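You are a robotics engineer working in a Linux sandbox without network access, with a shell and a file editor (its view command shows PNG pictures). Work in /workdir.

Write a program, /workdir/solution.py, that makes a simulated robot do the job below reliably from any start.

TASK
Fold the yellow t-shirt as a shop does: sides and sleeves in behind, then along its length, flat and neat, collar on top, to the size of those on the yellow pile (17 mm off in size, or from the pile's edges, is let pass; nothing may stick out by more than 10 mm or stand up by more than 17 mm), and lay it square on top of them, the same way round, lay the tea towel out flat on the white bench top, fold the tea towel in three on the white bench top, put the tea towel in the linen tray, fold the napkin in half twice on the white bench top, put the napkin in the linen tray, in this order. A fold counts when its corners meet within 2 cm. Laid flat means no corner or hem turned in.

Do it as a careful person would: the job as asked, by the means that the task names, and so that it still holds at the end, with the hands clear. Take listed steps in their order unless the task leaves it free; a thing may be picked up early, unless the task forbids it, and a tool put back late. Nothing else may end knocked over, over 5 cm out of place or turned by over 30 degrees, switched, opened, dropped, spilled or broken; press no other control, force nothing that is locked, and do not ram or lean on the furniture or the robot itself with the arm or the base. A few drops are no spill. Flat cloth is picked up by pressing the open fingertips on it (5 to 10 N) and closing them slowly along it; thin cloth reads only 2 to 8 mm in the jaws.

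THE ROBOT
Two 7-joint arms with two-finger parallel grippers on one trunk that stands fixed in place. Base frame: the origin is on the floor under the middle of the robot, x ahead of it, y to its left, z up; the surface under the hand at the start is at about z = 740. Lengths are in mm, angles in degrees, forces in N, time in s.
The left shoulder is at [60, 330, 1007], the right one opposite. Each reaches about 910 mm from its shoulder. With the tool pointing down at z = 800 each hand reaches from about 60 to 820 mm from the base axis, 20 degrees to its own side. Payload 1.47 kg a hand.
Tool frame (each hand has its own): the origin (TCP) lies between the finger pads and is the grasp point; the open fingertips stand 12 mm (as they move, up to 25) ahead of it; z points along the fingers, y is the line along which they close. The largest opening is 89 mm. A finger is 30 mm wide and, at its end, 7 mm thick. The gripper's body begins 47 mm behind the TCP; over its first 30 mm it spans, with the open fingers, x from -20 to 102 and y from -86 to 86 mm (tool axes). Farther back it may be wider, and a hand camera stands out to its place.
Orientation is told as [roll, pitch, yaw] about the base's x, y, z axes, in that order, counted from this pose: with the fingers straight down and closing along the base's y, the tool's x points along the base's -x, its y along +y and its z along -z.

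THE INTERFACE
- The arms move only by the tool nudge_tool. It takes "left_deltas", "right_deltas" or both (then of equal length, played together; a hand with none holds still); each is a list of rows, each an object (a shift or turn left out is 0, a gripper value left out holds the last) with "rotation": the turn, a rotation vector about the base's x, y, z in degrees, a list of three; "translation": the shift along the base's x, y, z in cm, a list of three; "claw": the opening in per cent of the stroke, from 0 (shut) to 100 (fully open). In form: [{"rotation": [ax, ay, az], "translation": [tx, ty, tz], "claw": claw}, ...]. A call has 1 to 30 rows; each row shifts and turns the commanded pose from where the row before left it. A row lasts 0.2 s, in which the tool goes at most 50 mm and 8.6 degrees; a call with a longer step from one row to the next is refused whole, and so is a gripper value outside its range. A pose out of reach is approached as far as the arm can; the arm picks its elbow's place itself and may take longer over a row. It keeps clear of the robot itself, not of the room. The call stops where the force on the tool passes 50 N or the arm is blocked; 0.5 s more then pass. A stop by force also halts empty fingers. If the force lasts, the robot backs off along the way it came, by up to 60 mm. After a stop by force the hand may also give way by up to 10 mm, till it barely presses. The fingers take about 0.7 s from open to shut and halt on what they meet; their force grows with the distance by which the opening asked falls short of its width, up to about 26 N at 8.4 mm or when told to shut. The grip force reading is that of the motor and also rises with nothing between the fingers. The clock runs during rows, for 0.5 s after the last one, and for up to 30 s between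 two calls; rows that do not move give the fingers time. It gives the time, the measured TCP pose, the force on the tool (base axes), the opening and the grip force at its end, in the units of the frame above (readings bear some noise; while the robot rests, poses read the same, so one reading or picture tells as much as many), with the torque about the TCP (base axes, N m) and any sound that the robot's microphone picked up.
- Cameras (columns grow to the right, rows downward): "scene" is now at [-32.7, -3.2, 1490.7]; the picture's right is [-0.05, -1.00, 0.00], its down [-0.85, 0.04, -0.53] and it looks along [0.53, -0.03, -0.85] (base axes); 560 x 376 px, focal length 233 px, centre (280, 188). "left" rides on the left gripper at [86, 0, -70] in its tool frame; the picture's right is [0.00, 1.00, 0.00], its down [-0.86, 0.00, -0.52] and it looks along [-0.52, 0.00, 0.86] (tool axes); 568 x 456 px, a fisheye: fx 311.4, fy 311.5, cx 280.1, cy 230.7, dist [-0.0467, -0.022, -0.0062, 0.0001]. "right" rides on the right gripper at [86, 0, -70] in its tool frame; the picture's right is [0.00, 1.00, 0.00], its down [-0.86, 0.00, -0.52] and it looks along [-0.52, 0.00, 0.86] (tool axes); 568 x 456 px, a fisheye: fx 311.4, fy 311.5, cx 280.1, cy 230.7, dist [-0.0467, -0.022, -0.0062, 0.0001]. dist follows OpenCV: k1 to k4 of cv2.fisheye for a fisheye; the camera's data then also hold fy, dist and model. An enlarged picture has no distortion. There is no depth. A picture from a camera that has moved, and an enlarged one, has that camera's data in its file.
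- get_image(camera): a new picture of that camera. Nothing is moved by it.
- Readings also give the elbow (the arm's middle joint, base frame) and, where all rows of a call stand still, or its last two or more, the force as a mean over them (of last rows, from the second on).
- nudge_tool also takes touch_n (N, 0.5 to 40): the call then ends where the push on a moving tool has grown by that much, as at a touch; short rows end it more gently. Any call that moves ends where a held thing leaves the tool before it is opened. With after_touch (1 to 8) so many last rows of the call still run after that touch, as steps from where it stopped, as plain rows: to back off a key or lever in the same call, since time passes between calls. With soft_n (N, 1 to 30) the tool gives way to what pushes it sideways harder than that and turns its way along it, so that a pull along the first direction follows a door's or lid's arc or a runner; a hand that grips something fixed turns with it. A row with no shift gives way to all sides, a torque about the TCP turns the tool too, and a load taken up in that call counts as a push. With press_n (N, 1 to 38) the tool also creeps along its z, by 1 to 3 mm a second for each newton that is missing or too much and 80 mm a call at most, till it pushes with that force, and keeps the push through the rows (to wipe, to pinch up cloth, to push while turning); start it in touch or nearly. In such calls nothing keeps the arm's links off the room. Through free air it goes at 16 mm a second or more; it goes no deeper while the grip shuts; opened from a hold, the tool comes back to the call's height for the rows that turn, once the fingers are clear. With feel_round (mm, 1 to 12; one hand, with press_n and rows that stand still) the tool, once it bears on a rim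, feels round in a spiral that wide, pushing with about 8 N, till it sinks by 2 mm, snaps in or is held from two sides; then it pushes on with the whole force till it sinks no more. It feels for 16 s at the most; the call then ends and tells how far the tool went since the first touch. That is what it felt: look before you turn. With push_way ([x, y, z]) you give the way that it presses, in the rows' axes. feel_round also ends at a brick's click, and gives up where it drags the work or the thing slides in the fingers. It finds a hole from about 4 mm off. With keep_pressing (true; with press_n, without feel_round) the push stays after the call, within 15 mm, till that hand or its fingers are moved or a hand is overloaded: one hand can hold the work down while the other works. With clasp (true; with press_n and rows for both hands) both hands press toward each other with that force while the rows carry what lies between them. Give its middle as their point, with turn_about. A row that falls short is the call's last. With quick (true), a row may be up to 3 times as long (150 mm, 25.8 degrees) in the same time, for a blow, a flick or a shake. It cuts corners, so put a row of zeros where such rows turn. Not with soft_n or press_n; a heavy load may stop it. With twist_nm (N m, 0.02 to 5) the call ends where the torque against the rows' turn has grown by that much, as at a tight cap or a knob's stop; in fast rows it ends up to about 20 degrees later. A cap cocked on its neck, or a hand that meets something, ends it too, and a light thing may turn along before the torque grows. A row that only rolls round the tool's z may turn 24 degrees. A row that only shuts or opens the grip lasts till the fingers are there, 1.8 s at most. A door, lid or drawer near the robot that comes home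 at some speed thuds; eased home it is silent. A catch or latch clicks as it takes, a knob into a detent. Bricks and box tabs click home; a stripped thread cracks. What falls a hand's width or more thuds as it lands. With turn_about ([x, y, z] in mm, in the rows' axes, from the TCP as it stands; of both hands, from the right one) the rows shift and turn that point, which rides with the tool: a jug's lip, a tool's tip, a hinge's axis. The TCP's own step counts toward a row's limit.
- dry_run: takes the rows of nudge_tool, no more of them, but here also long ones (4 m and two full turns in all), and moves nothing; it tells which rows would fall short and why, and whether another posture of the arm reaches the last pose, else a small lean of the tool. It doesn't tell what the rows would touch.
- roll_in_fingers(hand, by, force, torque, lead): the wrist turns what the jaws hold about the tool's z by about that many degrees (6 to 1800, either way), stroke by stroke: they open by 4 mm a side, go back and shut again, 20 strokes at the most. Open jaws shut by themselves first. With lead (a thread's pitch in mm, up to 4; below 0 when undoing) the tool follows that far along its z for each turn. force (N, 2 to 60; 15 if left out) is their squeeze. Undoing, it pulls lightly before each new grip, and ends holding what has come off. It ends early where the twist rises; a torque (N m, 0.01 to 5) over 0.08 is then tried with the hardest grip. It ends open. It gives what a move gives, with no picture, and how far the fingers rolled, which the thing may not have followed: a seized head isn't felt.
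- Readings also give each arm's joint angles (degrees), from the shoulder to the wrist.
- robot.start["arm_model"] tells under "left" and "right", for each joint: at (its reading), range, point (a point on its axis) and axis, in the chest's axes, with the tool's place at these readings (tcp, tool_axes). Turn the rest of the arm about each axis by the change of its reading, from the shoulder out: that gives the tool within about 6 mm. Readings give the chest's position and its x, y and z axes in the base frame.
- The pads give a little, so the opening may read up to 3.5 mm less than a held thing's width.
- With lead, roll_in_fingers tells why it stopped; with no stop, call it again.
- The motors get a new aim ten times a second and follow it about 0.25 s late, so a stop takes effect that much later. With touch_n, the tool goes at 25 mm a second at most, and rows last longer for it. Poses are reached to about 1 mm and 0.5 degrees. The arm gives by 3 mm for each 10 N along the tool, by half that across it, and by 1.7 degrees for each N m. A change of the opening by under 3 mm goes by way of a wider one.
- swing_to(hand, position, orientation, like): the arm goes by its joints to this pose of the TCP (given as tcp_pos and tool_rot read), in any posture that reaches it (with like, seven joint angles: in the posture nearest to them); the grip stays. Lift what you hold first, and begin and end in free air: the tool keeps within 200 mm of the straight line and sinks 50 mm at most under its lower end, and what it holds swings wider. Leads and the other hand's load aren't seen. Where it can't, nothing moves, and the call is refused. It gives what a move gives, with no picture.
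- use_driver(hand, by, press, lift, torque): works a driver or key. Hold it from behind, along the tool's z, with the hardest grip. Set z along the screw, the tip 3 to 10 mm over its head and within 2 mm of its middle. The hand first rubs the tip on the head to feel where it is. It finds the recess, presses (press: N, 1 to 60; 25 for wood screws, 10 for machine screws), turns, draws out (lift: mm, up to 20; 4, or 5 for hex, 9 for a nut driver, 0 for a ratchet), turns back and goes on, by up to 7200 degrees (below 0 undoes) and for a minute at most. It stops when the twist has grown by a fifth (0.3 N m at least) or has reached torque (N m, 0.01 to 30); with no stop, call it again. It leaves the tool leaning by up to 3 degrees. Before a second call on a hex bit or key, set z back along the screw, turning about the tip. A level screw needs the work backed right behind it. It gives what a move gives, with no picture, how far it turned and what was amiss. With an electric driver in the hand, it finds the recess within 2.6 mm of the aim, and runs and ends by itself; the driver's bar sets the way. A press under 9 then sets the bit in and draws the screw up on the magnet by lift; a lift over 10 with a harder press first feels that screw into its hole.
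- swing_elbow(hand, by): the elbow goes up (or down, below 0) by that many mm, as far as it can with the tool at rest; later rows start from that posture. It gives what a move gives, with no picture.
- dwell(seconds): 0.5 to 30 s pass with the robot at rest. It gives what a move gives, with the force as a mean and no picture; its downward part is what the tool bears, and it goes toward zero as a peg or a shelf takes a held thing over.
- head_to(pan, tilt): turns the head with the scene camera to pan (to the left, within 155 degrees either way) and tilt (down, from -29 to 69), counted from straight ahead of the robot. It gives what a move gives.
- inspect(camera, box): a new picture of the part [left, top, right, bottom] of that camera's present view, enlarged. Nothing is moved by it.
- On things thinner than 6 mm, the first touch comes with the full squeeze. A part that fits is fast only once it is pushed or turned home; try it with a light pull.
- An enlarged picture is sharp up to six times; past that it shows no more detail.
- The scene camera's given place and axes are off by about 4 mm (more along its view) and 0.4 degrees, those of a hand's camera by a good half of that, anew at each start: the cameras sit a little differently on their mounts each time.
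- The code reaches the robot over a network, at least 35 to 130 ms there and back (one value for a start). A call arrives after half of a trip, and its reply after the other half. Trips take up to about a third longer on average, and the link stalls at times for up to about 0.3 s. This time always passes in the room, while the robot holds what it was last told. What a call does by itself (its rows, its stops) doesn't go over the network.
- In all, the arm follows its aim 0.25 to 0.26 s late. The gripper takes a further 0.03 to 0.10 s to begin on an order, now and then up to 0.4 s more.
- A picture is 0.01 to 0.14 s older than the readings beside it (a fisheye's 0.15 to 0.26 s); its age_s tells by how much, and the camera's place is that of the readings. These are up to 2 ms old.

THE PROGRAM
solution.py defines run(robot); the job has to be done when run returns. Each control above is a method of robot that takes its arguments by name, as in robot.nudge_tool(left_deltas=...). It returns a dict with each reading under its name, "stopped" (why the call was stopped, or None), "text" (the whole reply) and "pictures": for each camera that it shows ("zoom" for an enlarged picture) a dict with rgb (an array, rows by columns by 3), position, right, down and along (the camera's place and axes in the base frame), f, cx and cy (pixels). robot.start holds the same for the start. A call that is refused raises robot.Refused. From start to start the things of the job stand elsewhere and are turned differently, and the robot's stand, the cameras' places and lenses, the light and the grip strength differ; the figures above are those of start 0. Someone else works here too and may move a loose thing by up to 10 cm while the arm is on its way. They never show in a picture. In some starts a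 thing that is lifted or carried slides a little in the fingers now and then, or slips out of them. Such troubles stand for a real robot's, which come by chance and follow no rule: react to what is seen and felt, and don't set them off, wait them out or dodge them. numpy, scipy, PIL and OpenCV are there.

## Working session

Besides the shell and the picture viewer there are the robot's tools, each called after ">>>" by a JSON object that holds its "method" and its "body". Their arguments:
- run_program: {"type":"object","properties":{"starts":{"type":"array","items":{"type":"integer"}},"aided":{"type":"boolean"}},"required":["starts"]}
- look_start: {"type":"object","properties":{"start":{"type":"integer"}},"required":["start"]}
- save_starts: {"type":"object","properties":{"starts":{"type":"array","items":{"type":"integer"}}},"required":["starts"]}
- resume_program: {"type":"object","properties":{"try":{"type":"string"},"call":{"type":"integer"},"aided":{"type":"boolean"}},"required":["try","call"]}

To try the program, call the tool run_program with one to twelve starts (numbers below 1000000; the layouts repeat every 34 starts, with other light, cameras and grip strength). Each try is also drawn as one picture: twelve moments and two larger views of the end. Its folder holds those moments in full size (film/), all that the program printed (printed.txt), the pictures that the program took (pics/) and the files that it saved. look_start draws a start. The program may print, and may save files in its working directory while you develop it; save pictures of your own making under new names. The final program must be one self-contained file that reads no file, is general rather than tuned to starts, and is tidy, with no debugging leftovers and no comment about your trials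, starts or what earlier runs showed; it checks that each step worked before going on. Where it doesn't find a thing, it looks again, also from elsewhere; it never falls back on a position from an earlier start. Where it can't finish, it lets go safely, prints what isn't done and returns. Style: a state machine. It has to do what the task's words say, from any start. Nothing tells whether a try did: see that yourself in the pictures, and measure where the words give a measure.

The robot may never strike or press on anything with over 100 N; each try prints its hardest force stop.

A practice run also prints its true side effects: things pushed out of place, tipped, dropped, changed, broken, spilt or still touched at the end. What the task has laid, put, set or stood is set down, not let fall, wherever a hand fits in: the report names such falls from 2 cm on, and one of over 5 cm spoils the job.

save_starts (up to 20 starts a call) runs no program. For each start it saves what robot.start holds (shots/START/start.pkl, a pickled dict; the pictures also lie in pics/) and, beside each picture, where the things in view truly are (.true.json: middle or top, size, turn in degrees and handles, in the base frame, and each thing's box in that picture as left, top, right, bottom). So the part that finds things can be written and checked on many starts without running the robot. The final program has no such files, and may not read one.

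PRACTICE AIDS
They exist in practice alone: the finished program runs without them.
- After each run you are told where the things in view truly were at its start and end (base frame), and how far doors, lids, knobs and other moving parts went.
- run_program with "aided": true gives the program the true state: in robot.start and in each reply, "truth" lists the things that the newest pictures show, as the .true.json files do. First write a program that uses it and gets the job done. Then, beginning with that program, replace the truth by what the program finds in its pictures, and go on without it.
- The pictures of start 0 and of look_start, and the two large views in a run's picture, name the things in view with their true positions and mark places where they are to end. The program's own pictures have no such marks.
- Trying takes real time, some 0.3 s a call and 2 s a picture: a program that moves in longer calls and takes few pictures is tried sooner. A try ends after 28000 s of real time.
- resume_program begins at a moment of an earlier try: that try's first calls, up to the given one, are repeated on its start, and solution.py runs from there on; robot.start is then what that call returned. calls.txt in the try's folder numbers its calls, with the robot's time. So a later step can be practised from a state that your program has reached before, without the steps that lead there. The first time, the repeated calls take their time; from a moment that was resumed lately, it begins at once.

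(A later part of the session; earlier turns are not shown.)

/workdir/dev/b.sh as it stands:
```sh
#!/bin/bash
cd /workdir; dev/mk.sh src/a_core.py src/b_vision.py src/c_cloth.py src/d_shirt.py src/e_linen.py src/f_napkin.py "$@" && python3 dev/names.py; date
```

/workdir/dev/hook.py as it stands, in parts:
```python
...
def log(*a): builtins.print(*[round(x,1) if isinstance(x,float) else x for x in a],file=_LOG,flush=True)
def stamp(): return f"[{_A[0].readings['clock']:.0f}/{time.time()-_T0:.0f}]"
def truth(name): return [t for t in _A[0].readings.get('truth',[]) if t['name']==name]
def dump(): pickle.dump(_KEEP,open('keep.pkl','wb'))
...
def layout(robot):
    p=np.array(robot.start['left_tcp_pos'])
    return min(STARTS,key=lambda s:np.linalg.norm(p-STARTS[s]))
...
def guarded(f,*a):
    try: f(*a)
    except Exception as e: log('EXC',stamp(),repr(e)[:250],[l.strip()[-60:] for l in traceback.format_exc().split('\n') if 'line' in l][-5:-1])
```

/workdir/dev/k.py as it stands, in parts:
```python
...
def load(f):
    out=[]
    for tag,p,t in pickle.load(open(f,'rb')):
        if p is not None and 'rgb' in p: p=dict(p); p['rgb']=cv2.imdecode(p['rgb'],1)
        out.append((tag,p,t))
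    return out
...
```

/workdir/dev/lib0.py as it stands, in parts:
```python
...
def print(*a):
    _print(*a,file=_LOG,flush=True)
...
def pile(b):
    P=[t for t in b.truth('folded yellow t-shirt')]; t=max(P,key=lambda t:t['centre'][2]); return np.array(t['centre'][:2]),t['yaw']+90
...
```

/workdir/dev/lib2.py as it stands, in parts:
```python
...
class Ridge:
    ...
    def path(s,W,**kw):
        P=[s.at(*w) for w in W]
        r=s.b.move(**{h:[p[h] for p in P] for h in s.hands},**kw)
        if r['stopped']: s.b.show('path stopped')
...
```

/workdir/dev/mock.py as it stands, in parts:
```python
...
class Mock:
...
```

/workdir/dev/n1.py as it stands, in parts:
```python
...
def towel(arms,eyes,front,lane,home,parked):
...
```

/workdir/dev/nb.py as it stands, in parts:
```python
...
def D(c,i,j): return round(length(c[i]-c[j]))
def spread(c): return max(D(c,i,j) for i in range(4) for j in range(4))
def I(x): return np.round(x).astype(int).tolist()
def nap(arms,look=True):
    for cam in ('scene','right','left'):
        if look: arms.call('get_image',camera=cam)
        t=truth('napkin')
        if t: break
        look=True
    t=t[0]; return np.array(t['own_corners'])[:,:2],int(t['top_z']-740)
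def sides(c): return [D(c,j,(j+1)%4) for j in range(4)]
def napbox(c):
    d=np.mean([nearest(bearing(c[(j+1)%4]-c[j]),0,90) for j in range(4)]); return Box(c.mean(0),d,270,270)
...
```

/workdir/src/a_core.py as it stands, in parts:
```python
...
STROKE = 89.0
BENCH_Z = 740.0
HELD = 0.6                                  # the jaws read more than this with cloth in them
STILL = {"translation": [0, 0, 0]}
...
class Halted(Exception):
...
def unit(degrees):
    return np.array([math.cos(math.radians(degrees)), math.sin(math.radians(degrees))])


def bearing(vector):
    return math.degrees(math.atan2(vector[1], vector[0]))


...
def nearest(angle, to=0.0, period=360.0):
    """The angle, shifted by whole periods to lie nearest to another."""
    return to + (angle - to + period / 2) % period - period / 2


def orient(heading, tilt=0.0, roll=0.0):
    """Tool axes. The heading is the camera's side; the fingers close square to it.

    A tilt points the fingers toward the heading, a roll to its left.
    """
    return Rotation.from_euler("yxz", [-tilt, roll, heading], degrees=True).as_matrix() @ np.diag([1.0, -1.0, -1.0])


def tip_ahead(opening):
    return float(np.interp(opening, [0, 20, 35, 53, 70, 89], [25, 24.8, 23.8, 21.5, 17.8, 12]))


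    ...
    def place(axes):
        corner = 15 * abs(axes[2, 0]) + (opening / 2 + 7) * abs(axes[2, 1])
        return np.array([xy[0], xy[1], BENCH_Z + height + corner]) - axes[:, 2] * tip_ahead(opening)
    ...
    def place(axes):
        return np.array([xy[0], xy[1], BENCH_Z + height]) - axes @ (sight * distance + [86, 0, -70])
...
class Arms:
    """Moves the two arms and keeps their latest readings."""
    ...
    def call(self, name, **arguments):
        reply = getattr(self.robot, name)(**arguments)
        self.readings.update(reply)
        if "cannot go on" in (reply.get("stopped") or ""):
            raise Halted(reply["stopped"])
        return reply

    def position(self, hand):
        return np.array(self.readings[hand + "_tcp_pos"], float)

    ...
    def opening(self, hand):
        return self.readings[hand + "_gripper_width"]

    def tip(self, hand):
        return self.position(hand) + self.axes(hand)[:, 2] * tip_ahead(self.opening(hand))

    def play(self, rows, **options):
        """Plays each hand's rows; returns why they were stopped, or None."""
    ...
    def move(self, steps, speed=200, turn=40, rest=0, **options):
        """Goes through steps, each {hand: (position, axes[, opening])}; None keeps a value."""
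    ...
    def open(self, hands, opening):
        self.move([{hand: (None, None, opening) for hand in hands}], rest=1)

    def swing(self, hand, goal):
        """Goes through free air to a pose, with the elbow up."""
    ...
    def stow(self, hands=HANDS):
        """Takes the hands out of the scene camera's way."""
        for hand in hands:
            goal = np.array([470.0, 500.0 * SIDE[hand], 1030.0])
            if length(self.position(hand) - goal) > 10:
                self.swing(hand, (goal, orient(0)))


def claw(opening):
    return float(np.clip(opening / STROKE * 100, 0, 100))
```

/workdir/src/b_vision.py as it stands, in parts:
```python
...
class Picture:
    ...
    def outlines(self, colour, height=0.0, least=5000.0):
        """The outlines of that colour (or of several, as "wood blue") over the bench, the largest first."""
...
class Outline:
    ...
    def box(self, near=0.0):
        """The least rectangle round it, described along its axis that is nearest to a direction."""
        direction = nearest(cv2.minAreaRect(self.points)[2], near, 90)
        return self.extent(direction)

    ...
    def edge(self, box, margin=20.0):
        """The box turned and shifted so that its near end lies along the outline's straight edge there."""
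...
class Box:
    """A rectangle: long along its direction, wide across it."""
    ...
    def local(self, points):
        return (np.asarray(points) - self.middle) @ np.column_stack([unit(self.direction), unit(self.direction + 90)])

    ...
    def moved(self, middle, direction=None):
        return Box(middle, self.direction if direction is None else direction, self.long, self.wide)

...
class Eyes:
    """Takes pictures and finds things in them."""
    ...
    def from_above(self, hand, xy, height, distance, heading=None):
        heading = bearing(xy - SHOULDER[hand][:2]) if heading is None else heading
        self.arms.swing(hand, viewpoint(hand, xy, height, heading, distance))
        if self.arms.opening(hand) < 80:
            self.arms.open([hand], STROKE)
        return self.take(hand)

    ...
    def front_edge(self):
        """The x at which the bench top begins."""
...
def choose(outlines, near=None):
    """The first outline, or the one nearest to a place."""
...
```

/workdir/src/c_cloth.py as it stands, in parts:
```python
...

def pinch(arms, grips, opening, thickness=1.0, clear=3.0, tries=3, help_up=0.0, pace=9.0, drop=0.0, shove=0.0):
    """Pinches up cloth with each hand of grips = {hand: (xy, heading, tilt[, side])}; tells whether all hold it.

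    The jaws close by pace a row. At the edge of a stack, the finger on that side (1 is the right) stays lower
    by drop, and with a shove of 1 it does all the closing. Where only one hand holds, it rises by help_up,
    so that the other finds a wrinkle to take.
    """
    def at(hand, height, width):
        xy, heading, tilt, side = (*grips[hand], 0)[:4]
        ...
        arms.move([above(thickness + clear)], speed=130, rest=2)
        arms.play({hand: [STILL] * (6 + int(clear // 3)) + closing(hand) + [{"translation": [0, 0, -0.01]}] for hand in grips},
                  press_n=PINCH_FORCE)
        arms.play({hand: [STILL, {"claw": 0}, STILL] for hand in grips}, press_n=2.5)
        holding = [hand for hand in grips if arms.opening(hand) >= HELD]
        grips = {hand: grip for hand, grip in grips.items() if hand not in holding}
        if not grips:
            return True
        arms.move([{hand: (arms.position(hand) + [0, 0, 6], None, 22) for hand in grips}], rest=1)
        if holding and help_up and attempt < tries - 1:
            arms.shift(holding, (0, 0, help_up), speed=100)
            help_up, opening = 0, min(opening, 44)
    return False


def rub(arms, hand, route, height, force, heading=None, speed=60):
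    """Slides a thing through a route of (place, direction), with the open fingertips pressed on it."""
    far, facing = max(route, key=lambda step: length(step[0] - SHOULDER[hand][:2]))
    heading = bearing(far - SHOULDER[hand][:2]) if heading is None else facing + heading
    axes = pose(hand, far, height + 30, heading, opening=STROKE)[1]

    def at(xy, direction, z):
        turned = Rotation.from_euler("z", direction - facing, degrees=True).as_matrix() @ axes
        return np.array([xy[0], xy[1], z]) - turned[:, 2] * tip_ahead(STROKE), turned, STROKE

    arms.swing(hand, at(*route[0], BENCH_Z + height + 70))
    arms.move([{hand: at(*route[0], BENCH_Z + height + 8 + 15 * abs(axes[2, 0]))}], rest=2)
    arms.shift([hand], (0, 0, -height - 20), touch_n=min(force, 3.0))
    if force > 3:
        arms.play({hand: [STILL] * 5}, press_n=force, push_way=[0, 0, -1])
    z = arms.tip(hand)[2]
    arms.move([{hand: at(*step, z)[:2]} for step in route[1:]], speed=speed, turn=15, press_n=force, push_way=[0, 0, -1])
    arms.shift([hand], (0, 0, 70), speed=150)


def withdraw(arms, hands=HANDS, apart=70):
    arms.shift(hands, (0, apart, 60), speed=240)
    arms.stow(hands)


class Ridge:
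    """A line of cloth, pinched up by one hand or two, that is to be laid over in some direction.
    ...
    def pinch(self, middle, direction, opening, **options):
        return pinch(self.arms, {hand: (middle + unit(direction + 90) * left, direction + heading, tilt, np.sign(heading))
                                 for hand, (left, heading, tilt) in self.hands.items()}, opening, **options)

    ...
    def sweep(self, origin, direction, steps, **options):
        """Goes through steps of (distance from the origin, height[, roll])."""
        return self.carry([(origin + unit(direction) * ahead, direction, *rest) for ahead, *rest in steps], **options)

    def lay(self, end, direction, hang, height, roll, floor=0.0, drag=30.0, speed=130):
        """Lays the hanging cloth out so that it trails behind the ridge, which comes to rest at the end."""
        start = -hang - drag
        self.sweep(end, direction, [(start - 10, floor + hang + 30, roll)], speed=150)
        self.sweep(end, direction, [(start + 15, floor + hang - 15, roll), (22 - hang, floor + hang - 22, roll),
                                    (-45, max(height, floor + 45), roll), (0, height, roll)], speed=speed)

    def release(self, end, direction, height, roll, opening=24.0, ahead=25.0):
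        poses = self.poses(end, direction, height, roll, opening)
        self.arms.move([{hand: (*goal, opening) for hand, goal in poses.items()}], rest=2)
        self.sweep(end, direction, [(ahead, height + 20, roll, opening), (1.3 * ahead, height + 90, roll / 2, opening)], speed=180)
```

View /workdir/view/a.png

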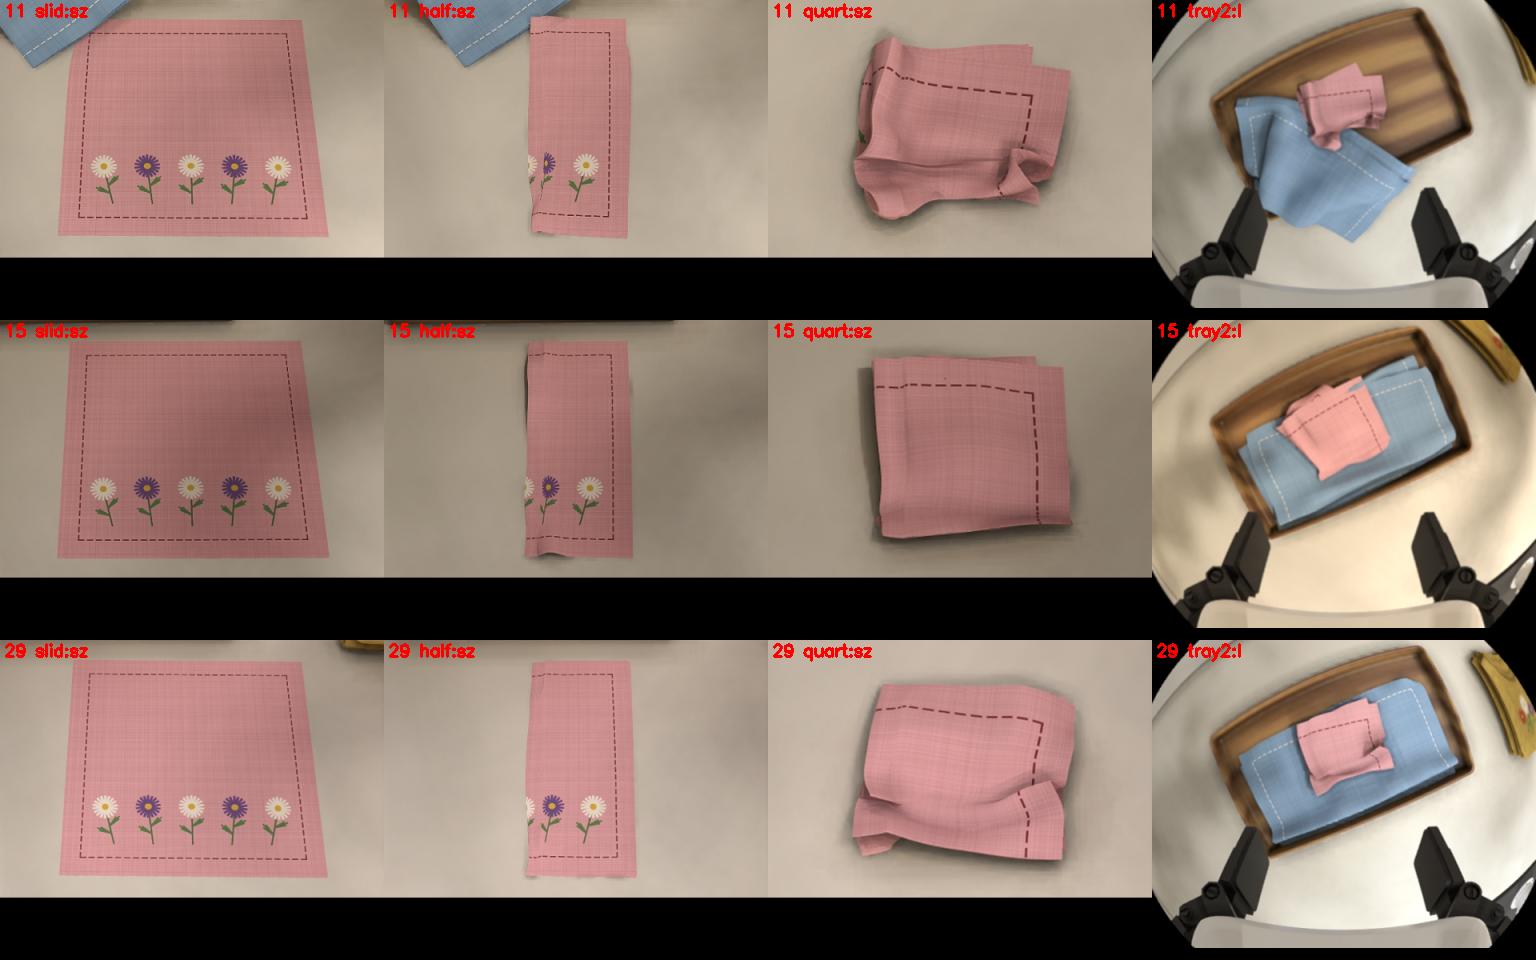

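```bash
cd /workdir; mkdir -p keep/src_r31; cp src/*.py keep/src_r31/
cat > src/f_napkin.py <<'E'
# ---------------------------------------------------------------- the napkin

NAPKIN_SIZE = 270.0
SLIDE_AHEAD = 80.0
HALF_INSET = 22.0
HALF_OPENING = 72.0
HALF_ROLL, HALF_DRAG = 48.0, 35.0
BRINK_Y = -595.0            # here the robot's plate leaves the bench's front edge free
OVERHANG = 32.0
TIP_GAP = 7.0               # between the fingertips and the front edge
TAKE_ROLL = 70.0
RUB_FORCE, RUB_AT = 2.0, 25.0
QUARTER_AT = 45.0           # from the open side to the hand
QUARTER_APEX, QUARTER_ROLL, QUARTER_BIAS, QUARTER_SPEED = 100.0, 30.0, 0.0, 110.0
CREASE_ROLL, CREASE_DRAG = 45.0, 20.0


def folding_place(front, pile):
    """Where both hands can stand on the napkin, clear of the pile."""
    x, rim = front + NAPKIN_SIZE / 2 + 10, pile.rim()
    near = rim[rim[:, 0] < x + NAPKIN_SIZE / 2 + 100]
    return np.array([x, max([-270.0, *near[:, 1] + 110])])


def slide_napkin(arms, box, place):
    route = [box, box.moved((place[0], min(box.middle[1] + 50, place[1])), 0), box.moved(place, 0)]
    rub(arms, "right", [(step.at(0, SLIDE_AHEAD), step.direction) for step in route], 0, 2.0, heading=-90)


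def fold_in_half(arms, box):
    """Lifts the napkin by its middle line and lays it down double, with the crease on the left."""
    grip, direction, hang = box.long / 2 - HALF_INSET, box.direction + 90, (box.wide - HALF_OPENING) / 2 + 6
    ridge = Ridge(arms, left=(grip, -90, 0), right=(-grip, -90, 0))
    held = ridge.pinch(box.middle, direction, HALF_OPENING, help_up=45)
    if held:
        end = box.middle + [0, 70]
        ridge.sweep(box.middle, direction, [(0, 50), (-20, hang + 45)], speed=130)
        ridge.lay(end, 90, hang, 4, HALF_ROLL, drag=HALF_DRAG)
        held = ridge.held()
        ridge.release(end, 90, 3, HALF_ROLL)
    else:
        ridge.sweep(box.middle, direction, [(0, 4)])
        ridge.release(box.middle, direction, 4, 0, ahead=0)
    withdraw(arms, apart=0)
    return held


def overhang(box, front):
    return front - box.at(-box.long / 2)[0]


def slide_to_brink(arms, box, front):
    """Slides the folded napkin till its near end sticks out over the bench's front edge."""
    end = box.moved((front - OVERHANG - 3 + box.long / 2, BRINK_Y), 0)
    if box.middle[1] > BRINK_Y + 100:
        route, spot = [box, box.moved((box.middle[0], BRINK_Y + 80), 0), end], (-10, RUB_AT - box.wide / 2)
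        rub(arms, "right", [(step.at(*spot), step.direction) for step in route], 2, RUB_FORCE, heading=-90)
    else:
        rub(arms, "right", [(step.at(OVERHANG + 22 - box.long / 2), step.direction) for step in (box, end)], 12, RUB_FORCE,
            heading=0, opening=box.wide - 45)


def take_overhang(arms, box, front, left, height):
    """Takes the end that sticks out between level jaws; gives the fingertips' place, or None."""
    end = box.at(-box.long / 2, left)
    spot = end + unit(box.direction) * (front - TIP_GAP - end[0])
    axes = orient(box.direction - 90, 0, TAKE_ROLL)

    def at(back, up):
        return {"right": (np.r_[spot - unit(box.direction) * back, BENCH_Z + height + up] - axes[:, 2] * tip_ahead(10), axes, 48)}

    arms.swing("right", at(55, 120)["right"])
    arms.move([at(55, 0)], rest=1)
    arms.move([at(8, 0)], speed=100)
    arms.move([at(0, 0)], touch_n=4)
    arms.play({"right": [{"claw": claw(width), "translation": [0, 0, 0.001]} for width in (36, 26, 16, 9)] + [{"claw": 0}, STILL]})
    if arms.opening("right") >= HELD:
        return arms.tip("right")[:2]
    arms.open(["right"], 48)
    arms.move([at(55, 0), at(55, 120)])
    return None


def fold_over(arms, box, front):
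    """Turns the near end of the halved napkin over onto its far end."""
    spot = take_overhang(arms, box, front, QUARTER_AT - box.wide / 2, 0)
    if spot is None:
        return False
    way = -2 * box.local(spot)[0] + QUARTER_BIAS
    ridge = Ridge(arms, right=(0, -90, 0))
    ridge.sweep(spot, box.direction, [(0.02 * way, 12, 10 - TAKE_ROLL), (0.13 * way, 45, -30), (0.42 * way, QUARTER_APEX, -5),
                                      (0.7 * way, 0.8 * QUARTER_APEX, QUARTER_ROLL / 2), (0.92 * way, 35, QUARTER_ROLL),
                                      (way, 7, QUARTER_ROLL)], speed=QUARTER_SPEED)
    held = ridge.held()
    ridge.release(spot + unit(box.direction) * way, box.direction, 6, QUARTER_ROLL)
    return held


def carry_napkin(arms, box, front, tray, floor=12.0):
    """Takes the folded napkin by its second crease, which holds all layers, and lays it on the towel."""
    spot = take_overhang(arms, box, front, 0, 2)
    if spot is None:
        return False
    hang = box.long / 2 - box.local(spot)[0]
    ridge, end, toward = Ridge(arms, right=(0, 90, 0)), tray.at(box.long / 2 - hang), tray.direction + 180
    ridge.sweep(spot, box.direction + 180, [(-5, 20, TAKE_ROLL - 10), (-50, 90, 35), (-130, hang + 130, 20)], speed=130)
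    ridge.sweep(end, toward, [(-hang, hang + 130, 20)], speed=170)
    ridge.lay(end, toward, hang, floor + 5, CREASE_ROLL, floor=floor, drag=CREASE_DRAG, speed=100)
    held = ridge.held()
    ridge.release(end, toward, floor + 4, CREASE_ROLL, opening=32)
    return held
E
python3 - <<'E'
import re
p='/workdir/src/c_cloth.py'; s=open(p).read()
s=s.replace("def rub(arms, hand, route, height, force, heading=None, speed=60):","def rub(arms, hand, route, height, force, heading=None, opening=STROKE):")
s=s.replace("heading, opening=STROKE)[1]","heading, opening=opening)[1]").replace("turned[:, 2] * tip_ahead(STROKE), turned, STROKE","turned[:, 2] * tip_ahead(opening), turned, opening").replace("speed=speed, turn=15, press_n=force","speed=60, turn=15, press_n=force")
open(p,'w').write(s)
E
cat dev/mock.py | head -70; cat dev/t8.py; python3 - <<'E'
import json,glob
for s in range(34):
    f=glob.glob(f'/workdir/shots/{s}/pics/*scene.true.json')
    if not f: continue
    T=json.load(open(f[0])); T=T if isinstance(T,list) else T.get('things',T)
    g=lambda n:[t for t in T if t['name']==n]
    b=g('white bench top'); sh=g('yellow t-shirt'); n=g('napkin'); p=g('folded yellow t-shirt')
    print(s, b and b[0]['top'][:2], 'shirt',sh and sh[0]['centre'][:2], sh and min(c[1] for c in sh[0]['corners']),'nap',n and n[0]['centre'][:2],'pile',p and p[0]['centre'][:2])
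E
```

```text
# kinematic stand-in for the robot: checks row limits, reach, J7 and the hands' distance
import numpy as np
from scipy.spatial.transform import Rotation as R
class Mock:
    class Refused(Exception): pass
    def __init__(s,G,width=7):
        s.G=G; s.width=width; s.clock=0; s.warned=set()
        s.p={h:np.array([470.,500*G['SIDE'][h],1030]) for h in G['HANDS']}; s.R={h:G['orient'](0) for h in s.p}; s.w={h:89. for h in s.p}; s.start=s.rd()
    def rd(s):
        r=dict(clock=s.clock,stopped=None,text='')
        for h in s.p: r[h+'_tcp_pos']=s.p[h].tolist(); r[h+'_tool_rot']=s.G['roll_pitch_yaw'](s.R[h]).tolist(); r[h+'_gripper_width']=s.w[h]; r[h+'_ft_force']=[0,0,0]
        return r
    def warn(s,*a):
        import inspect
        k=(a[0],[f.function for f in inspect.stack() if f.function not in('warn','chk','nudge_tool','swing_to','call','play','move','carry','sweep','shift','swing')][0])
        if k not in s.warned: s.warned.add(k); print('   !',k[1],*a)
    def chk(s):
        for h in s.p:
            d=s.G['wrist_distance'](h,s.p[h],s.R[h])
            if d>645: s.warn('reach',h,s.p[h].round(),round(d))
            wr=s.G['bearing'](s.p[h]-s.R[h][:,2]*150-s.G['SHOULDER'][h]); j=(s.G['SIDE'][h]*(s.G['roll_pitch_yaw'](s.R[h])[2]-wr))%360-180
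            if abs(j)>160: s.warn('j7',h,s.p[h].round(),round(j))
            if np.linalg.norm((s.p[h]-s.R[h][:,2]*200-s.G['SHOULDER'][h])[:2])<230: s.warn('near',h,s.p[h].round())
    def swing_to(s,hand,position,orientation,like=None):
        s.p[hand]=np.array(position); s.R[hand]=R.from_euler('xyz',orientation,degrees=True).as_matrix()@s.G['orient'](180); s.clock+=2.5; s.chk(); return s.rd()
    def nudge_tool(s,**k):
        rows={h:k[h+'_deltas'] for h in s.p if h+'_deltas' in k}; n={len(v) for v in rows.values()}; assert len(n)==1 and 1<=min(n)<=30
        for i in range(min(n)):
            for h,v in rows.items():
                t=np.array(v[i].get('translation',[0,0,0]))*10.; a=np.array(v[i].get('rotation',[0,0,0]),float)
                assert np.linalg.norm(t)<=50.01 and np.linalg.norm(a)<=8.6,(t,a)
                s.p[h]=s.p[h]+t; s.R[h]=R.from_rotvec(a,degrees=True).as_matrix()@s.R[h]
                if 'claw' in v[i]: s.w[h]=max(v[i]['claw']*.89,s.width if v[i]['claw']==0 else 0)
            s.clock+=.2; s.chk()
        s.clock+=.5; return s.rd()
    def head_to(s,**k): return s.rd()
    def dwell(s,**k): return s.rd()
import sys,pickle; sys.path.insert(0,'/workdir/dev')
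from mock import Mock
exec(''.join(open(f'/workdir/src/{n}.py').read() for n in('a_core','b_vision','c_cloth','d_shirt','e_linen','f_napkin')))
T=pickle.load(open('/workdir/dev/truth34.pkl','rb'))
for L in range(34):
    m=Mock(globals()); a=Arms(m); front=T[L]['white bench top']['top'][0]-370; x=max(front+160,400)
    c=np.array(T[L]['napkin']['own_corners'])[:,:2]; b=Box(c.mean(0),np.mean([nearest(bearing(c[(j+1)%4]-c[j]),0,90) for j in range(4)]),270,270)
    s=out_of_reach(b)
    if s>15: slide_napkin(a,b,s+5); b=b.moved(b.middle+[0,s+5])
    fold_in_half(a,b,np.array([x,40.])); fold_in_quarters(a,Box((x,-10),0,270,110)); carry_napkin(a,Box((x-20,-10),0,110,110),Box((x+270,60),0,210,350))
print(m.clock)
0 [565.0, 120.0] shirt [456.0, 120.0] -132.0 nap [387.0, -344.0] pile [632.0, -317.0]
1 [565.0, -30.0] shirt [456.0, -30.0] -282.0 nap [384.0, -475.0] pile []
2 [565.0, 70.0] shirt [456.0, 70.0] -182.0 nap [363.0, -372.0] pile [754.0, -271.0]
3 [565.0, 20.0] shirt [456.0, 20.0] -232.0 nap [367.0, -411.0] pile [645.0, -354.0]
4 [615.0, -30.0] shirt [506.0, -30.0] -282.0 nap [413.0, -451.0] pile [828.0, -337.0]
5 [565.0, 20.0] shirt [456.0, 20.0] -232.0 nap [375.0, -413.0] pile [794.0, -233.0]
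6 [615.0, -30.0] shirt [506.0, -30.0] -282.0 nap [425.0, -462.0] pile []
7 [565.0, 70.0] shirt [456.0, 70.0] -182.0 nap [359.0, -361.0] pile []
8 [565.0, 20.0] shirt [456.0, 20.0] -232.0 nap [368.0, -408.0] pile [650.0, -355.0]
9 [565.0, 70.0] shirt [456.0, 70.0] -182.0 nap [345.0, -375.0] pile []
10 [565.0, 70.0] shirt [456.0, 70.0] -182.0 nap [334.0, -362.0] pile []
11 [565.0, -30.0] shirt [456.0, -30.0] -282.0 nap [386.0, -473.0] pile []
12 [565.0, 70.0] shirt [456.0, 70.0] -182.0 nap [365.0, -383.0] pile [730.0, -322.0]
13 [615.0, -30.0] shirt [506.0, -30.0] -282.0 nap [435.0, -479.0] pile []
14 [615.0, -30.0] shirt [506.0, -30.0] -282.0 nap [396.0, -478.0] pile []
15 [565.0, 20.0] shirt [456.0, 20.0] -232.0 nap [399.0, -421.0] pile []
16 [565.0, -80.0] shirt [456.0, -80.0] -332.0 nap [385.0, -493.0] pile []
17 [565.0, 20.0] shirt [456.0, 20.0] -232.0 nap [384.0, -412.0] pile []
18 [565.0, 70.0] shirt [456.0, 70.0] -182.0 nap [399.0, -359.0] pile []
19 [565.0, -80.0] shirt [456.0, -80.0] -332.0 nap [342.0, -500.0] pile [711.0, -428.0]
20 [615.0, 20.0] shirt [506.0, 20.0] -232.0 nap [456.0, -398.0] pile []
21 [565.0, 20.0] shirt [456.0, 20.0] -232.0 nap [353.0, -412.0] pile []
22 [565.0, -80.0] shirt [456.0, -80.0] -332.0 nap [379.0, -545.0] pile []
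23 [565.0, 70.0] shirt [456.0, 70.0] -182.0 nap [367.0, -362.0] pile []
24 [565.0, 20.0] shirt [456.0, 20.0] -232.0 nap [376.0, -420.0] pile []
25 [565.0, -80.0] shirt [456.0, -80.0] -332.0 nap [332.0, -492.0] pile []
26 [615.0, 20.0] shirt [506.0, 20.0] -232.0 nap [414.0, -415.0] pile []
27 [615.0, -80.0] shirt [506.0, -80.0] -332.0 nap [391.0, -523.0] pile []
28 [565.0, 70.0] shirt [456.0, 70.0] -182.0 nap [370.0, -380.0] pile []
29 [565.0, 70.0] shirt [456.0, 70.0] -182.0 nap [385.0, -369.0] pile [653.0, -318.0]
30 [565.0, -30.0] shirt [456.0, -30.0] -282.0 nap [369.0, -484.0] pile []
31 [665.0, 70.0] shirt [556.0, 70.0] -182.0 nap [474.0, -366.0] pile []
32 [615.0, 70.0] shirt [506.0, 70.0] -182.0 nap [422.0, -372.0] pile []
33 [565.0, -30.0] shirt [456.0, -30.0] -282.0 nap [376.0, -459.0] pile []
```

```bash
cd /workdir; python3 - <<'E'
p='/workdir/src/c_cloth.py'; s=open(p).read()
s=s.replace("""        arms.move([{hand: (arms.position(hand) + [0, 0, 6], None, 22) for hand in grips}], rest=1)
""","""        if reopen and not holding:
            arms.play({hand: [STILL] * 2 + [{"claw": claw(width), "translation": [0, 0, -0.01]} for width in np.linspace(10, opening, 7)]
                       + [STILL] * 2 for hand in grips}, press_n=4)
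            continue
        arms.move([{hand: (arms.position(hand) + [0, 0, 6], None, 22) for hand in grips}], rest=1)
""").replace("drop=0.0, shove=0.0):","drop=0.0, shove=0.0, reopen=False):")
open(p,'w').write(s)
p='/workdir/src/f_napkin.py'; s=open(p).read()
s=s.replace("HALF_OPENING, help_up=45)","HALF_OPENING, help_up=45, reopen=True)")
open(p,'w').write(s)
E
cat > dev/e16.py <<'E'
def rel(c,b): return I(b.local(c)-[b.long/2,-b.wide/2])
def job(arms):
    eyes=Eyes(arms); arms.stow(); arms.call('head_to',pan=0,tilt=58); TAG[0]='nap'; fe=eyes.front_edge(); front=truth('white bench top')[0]['top'][0]-370
    c,_=nap(arms); slide_napkin(arms,napbox(c),np.array([front+145,-270.])); arms.stow(['right']); TAG[0]='slid'; c,_=nap(arms); b=napbox(c); log(' front err',fe-front,'slid',b,sides(c))
    if not fold_in_half(arms,b): return log(' half failed')
    def see(tag,xy,h):
        TAG[0]=tag; o=choose(eyes.from_above('right',np.array(xy,float),h,300).outlines('pink',h,2500),xy); c,top=nap(arms,False); b=o.sides(o.box())
        log(' '+tag,stamp(),b,'over',round(overhang(b,front)),'SPREAD %d'%spread(c) if b.long<200 else 'gaps %d %d'%(D(c,0,1),D(c,2,3)),rel(c,b),'top',top); return b
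    def brink(tag,b,h):
        for i in range(2):
            slide_to_brink(arms,b,front); b=see(tag,(front-OVERHANG+b.long/2,BRINK_Y),h)
            if abs(overhang(b,front)-OVERHANG)<11: break
        return b
    b=see('half',b.middle+[0,20],2); b=brink('brink',b,2)
    ok=fold_over(arms,b,front); log(' over',ok)
    b=see('quart',b.at(b.long/4),8)
    if not ok: return
    b=brink('brink2',b,8)
    ok=carry_napkin(arms,b,front,Box((front+170,-300),0,210,350),0); log(' carry',ok)
    see('tray',(front+170,-300),8)
_take=take_overhang
def take_overhang(arms,*a):
    r=_take(arms,*a); log('  took',arms.opening('right'),I(arms.tip('right')),arms.readings['right_ft_force']); return r
def run(robot):
    L=layout(robot); V=VARIANTS[L]; globals().update(V); log('L',L,' '.join(f"{k.lower().replace('opening','op').replace('quarter','q').replace('crease','c')}={v}" for k,v in V.items()))
    guarded(job,Arms(robot)); dump()
E
cat > dev/var.py <<'E'
VARIANTS={0:dict(),
 2:dict(QUARTER_AT=32,CREASE_ROLL=60),
 7:dict(QUARTER_AT=55,CREASE_ROLL=30),
 9:dict(QUARTER_APEX=75,CREASE_DRAG=50),
 10:dict(QUARTER_APEX=115,RUB_FORCE=1.2),
 12:dict(QUARTER_ROLL=45,RUB_FORCE=3),
 18:dict(OVERHANG=40,RUB_AT=40),
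 23:dict(OVERHANG=26,QUARTER_AT=32,CREASE_DRAG=0),
 28:dict(QUARTER_SPEED=60,TAKE_ROLL=60),
 29:dict(QUARTER_APEX=85,QUARTER_ROLL=45,TAKE_ROLL=80),
 31:dict(QUARTER_AT=38),
 32:dict(QUARTER_ROLL=15,QUARTER_AT=38,CREASE_ROLL=60,CREASE_DRAG=50)}
E
cat > dev/t8.py <<'E'
import sys,pickle; sys.path.insert(0,'/workdir/dev')
from mock import Mock
exec(''.join(open(f'/workdir/src/{n}.py').read() for n in('a_core','b_vision','c_cloth','d_shirt','e_linen','f_napkin')))
T=pickle.load(open('/workdir/dev/truth34.pkl','rb'))
for L in (0,22,27,31):
    m=Mock(globals()); a=Arms(m); front=T[L]['white bench top']['top'][0]-370; x=max(front+160,400)
    c=np.array(T[L]['napkin']['own_corners'])[:,:2]; b=Box(c.mean(0),np.mean([nearest(bearing(c[(j+1)%4]-c[j]),0,90) for j in range(4)]),270,270)
    p=np.array([front+145,-270.]); slide_napkin(a,b,p); b=b.moved(p,0); fold_in_half(a,b); b=Box(p+[0,20],0,270,110); slide_to_brink(a,b,front)
    b=b.moved((front-32+135,-595)); fold_over(a,b,front); b=Box((front+170,-595),0,135,110); slide_to_brink(a,b,front); b=b.moved((front-32+67,-595)); carry_napkin(a,b,front,Box((x+270,60),0,210,350))
    print(L,m.clock)
E
python3 dev/t8.py; dev/b.sh dev/hook.py dev/nb.py dev/e16.py dev/var.py
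```

```text
0 92.50000000000045
22 96.10000000000046
27 95.30000000000045
31 93.10000000000045
built
undefined fetch_napkin in prepare
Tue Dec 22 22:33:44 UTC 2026
```

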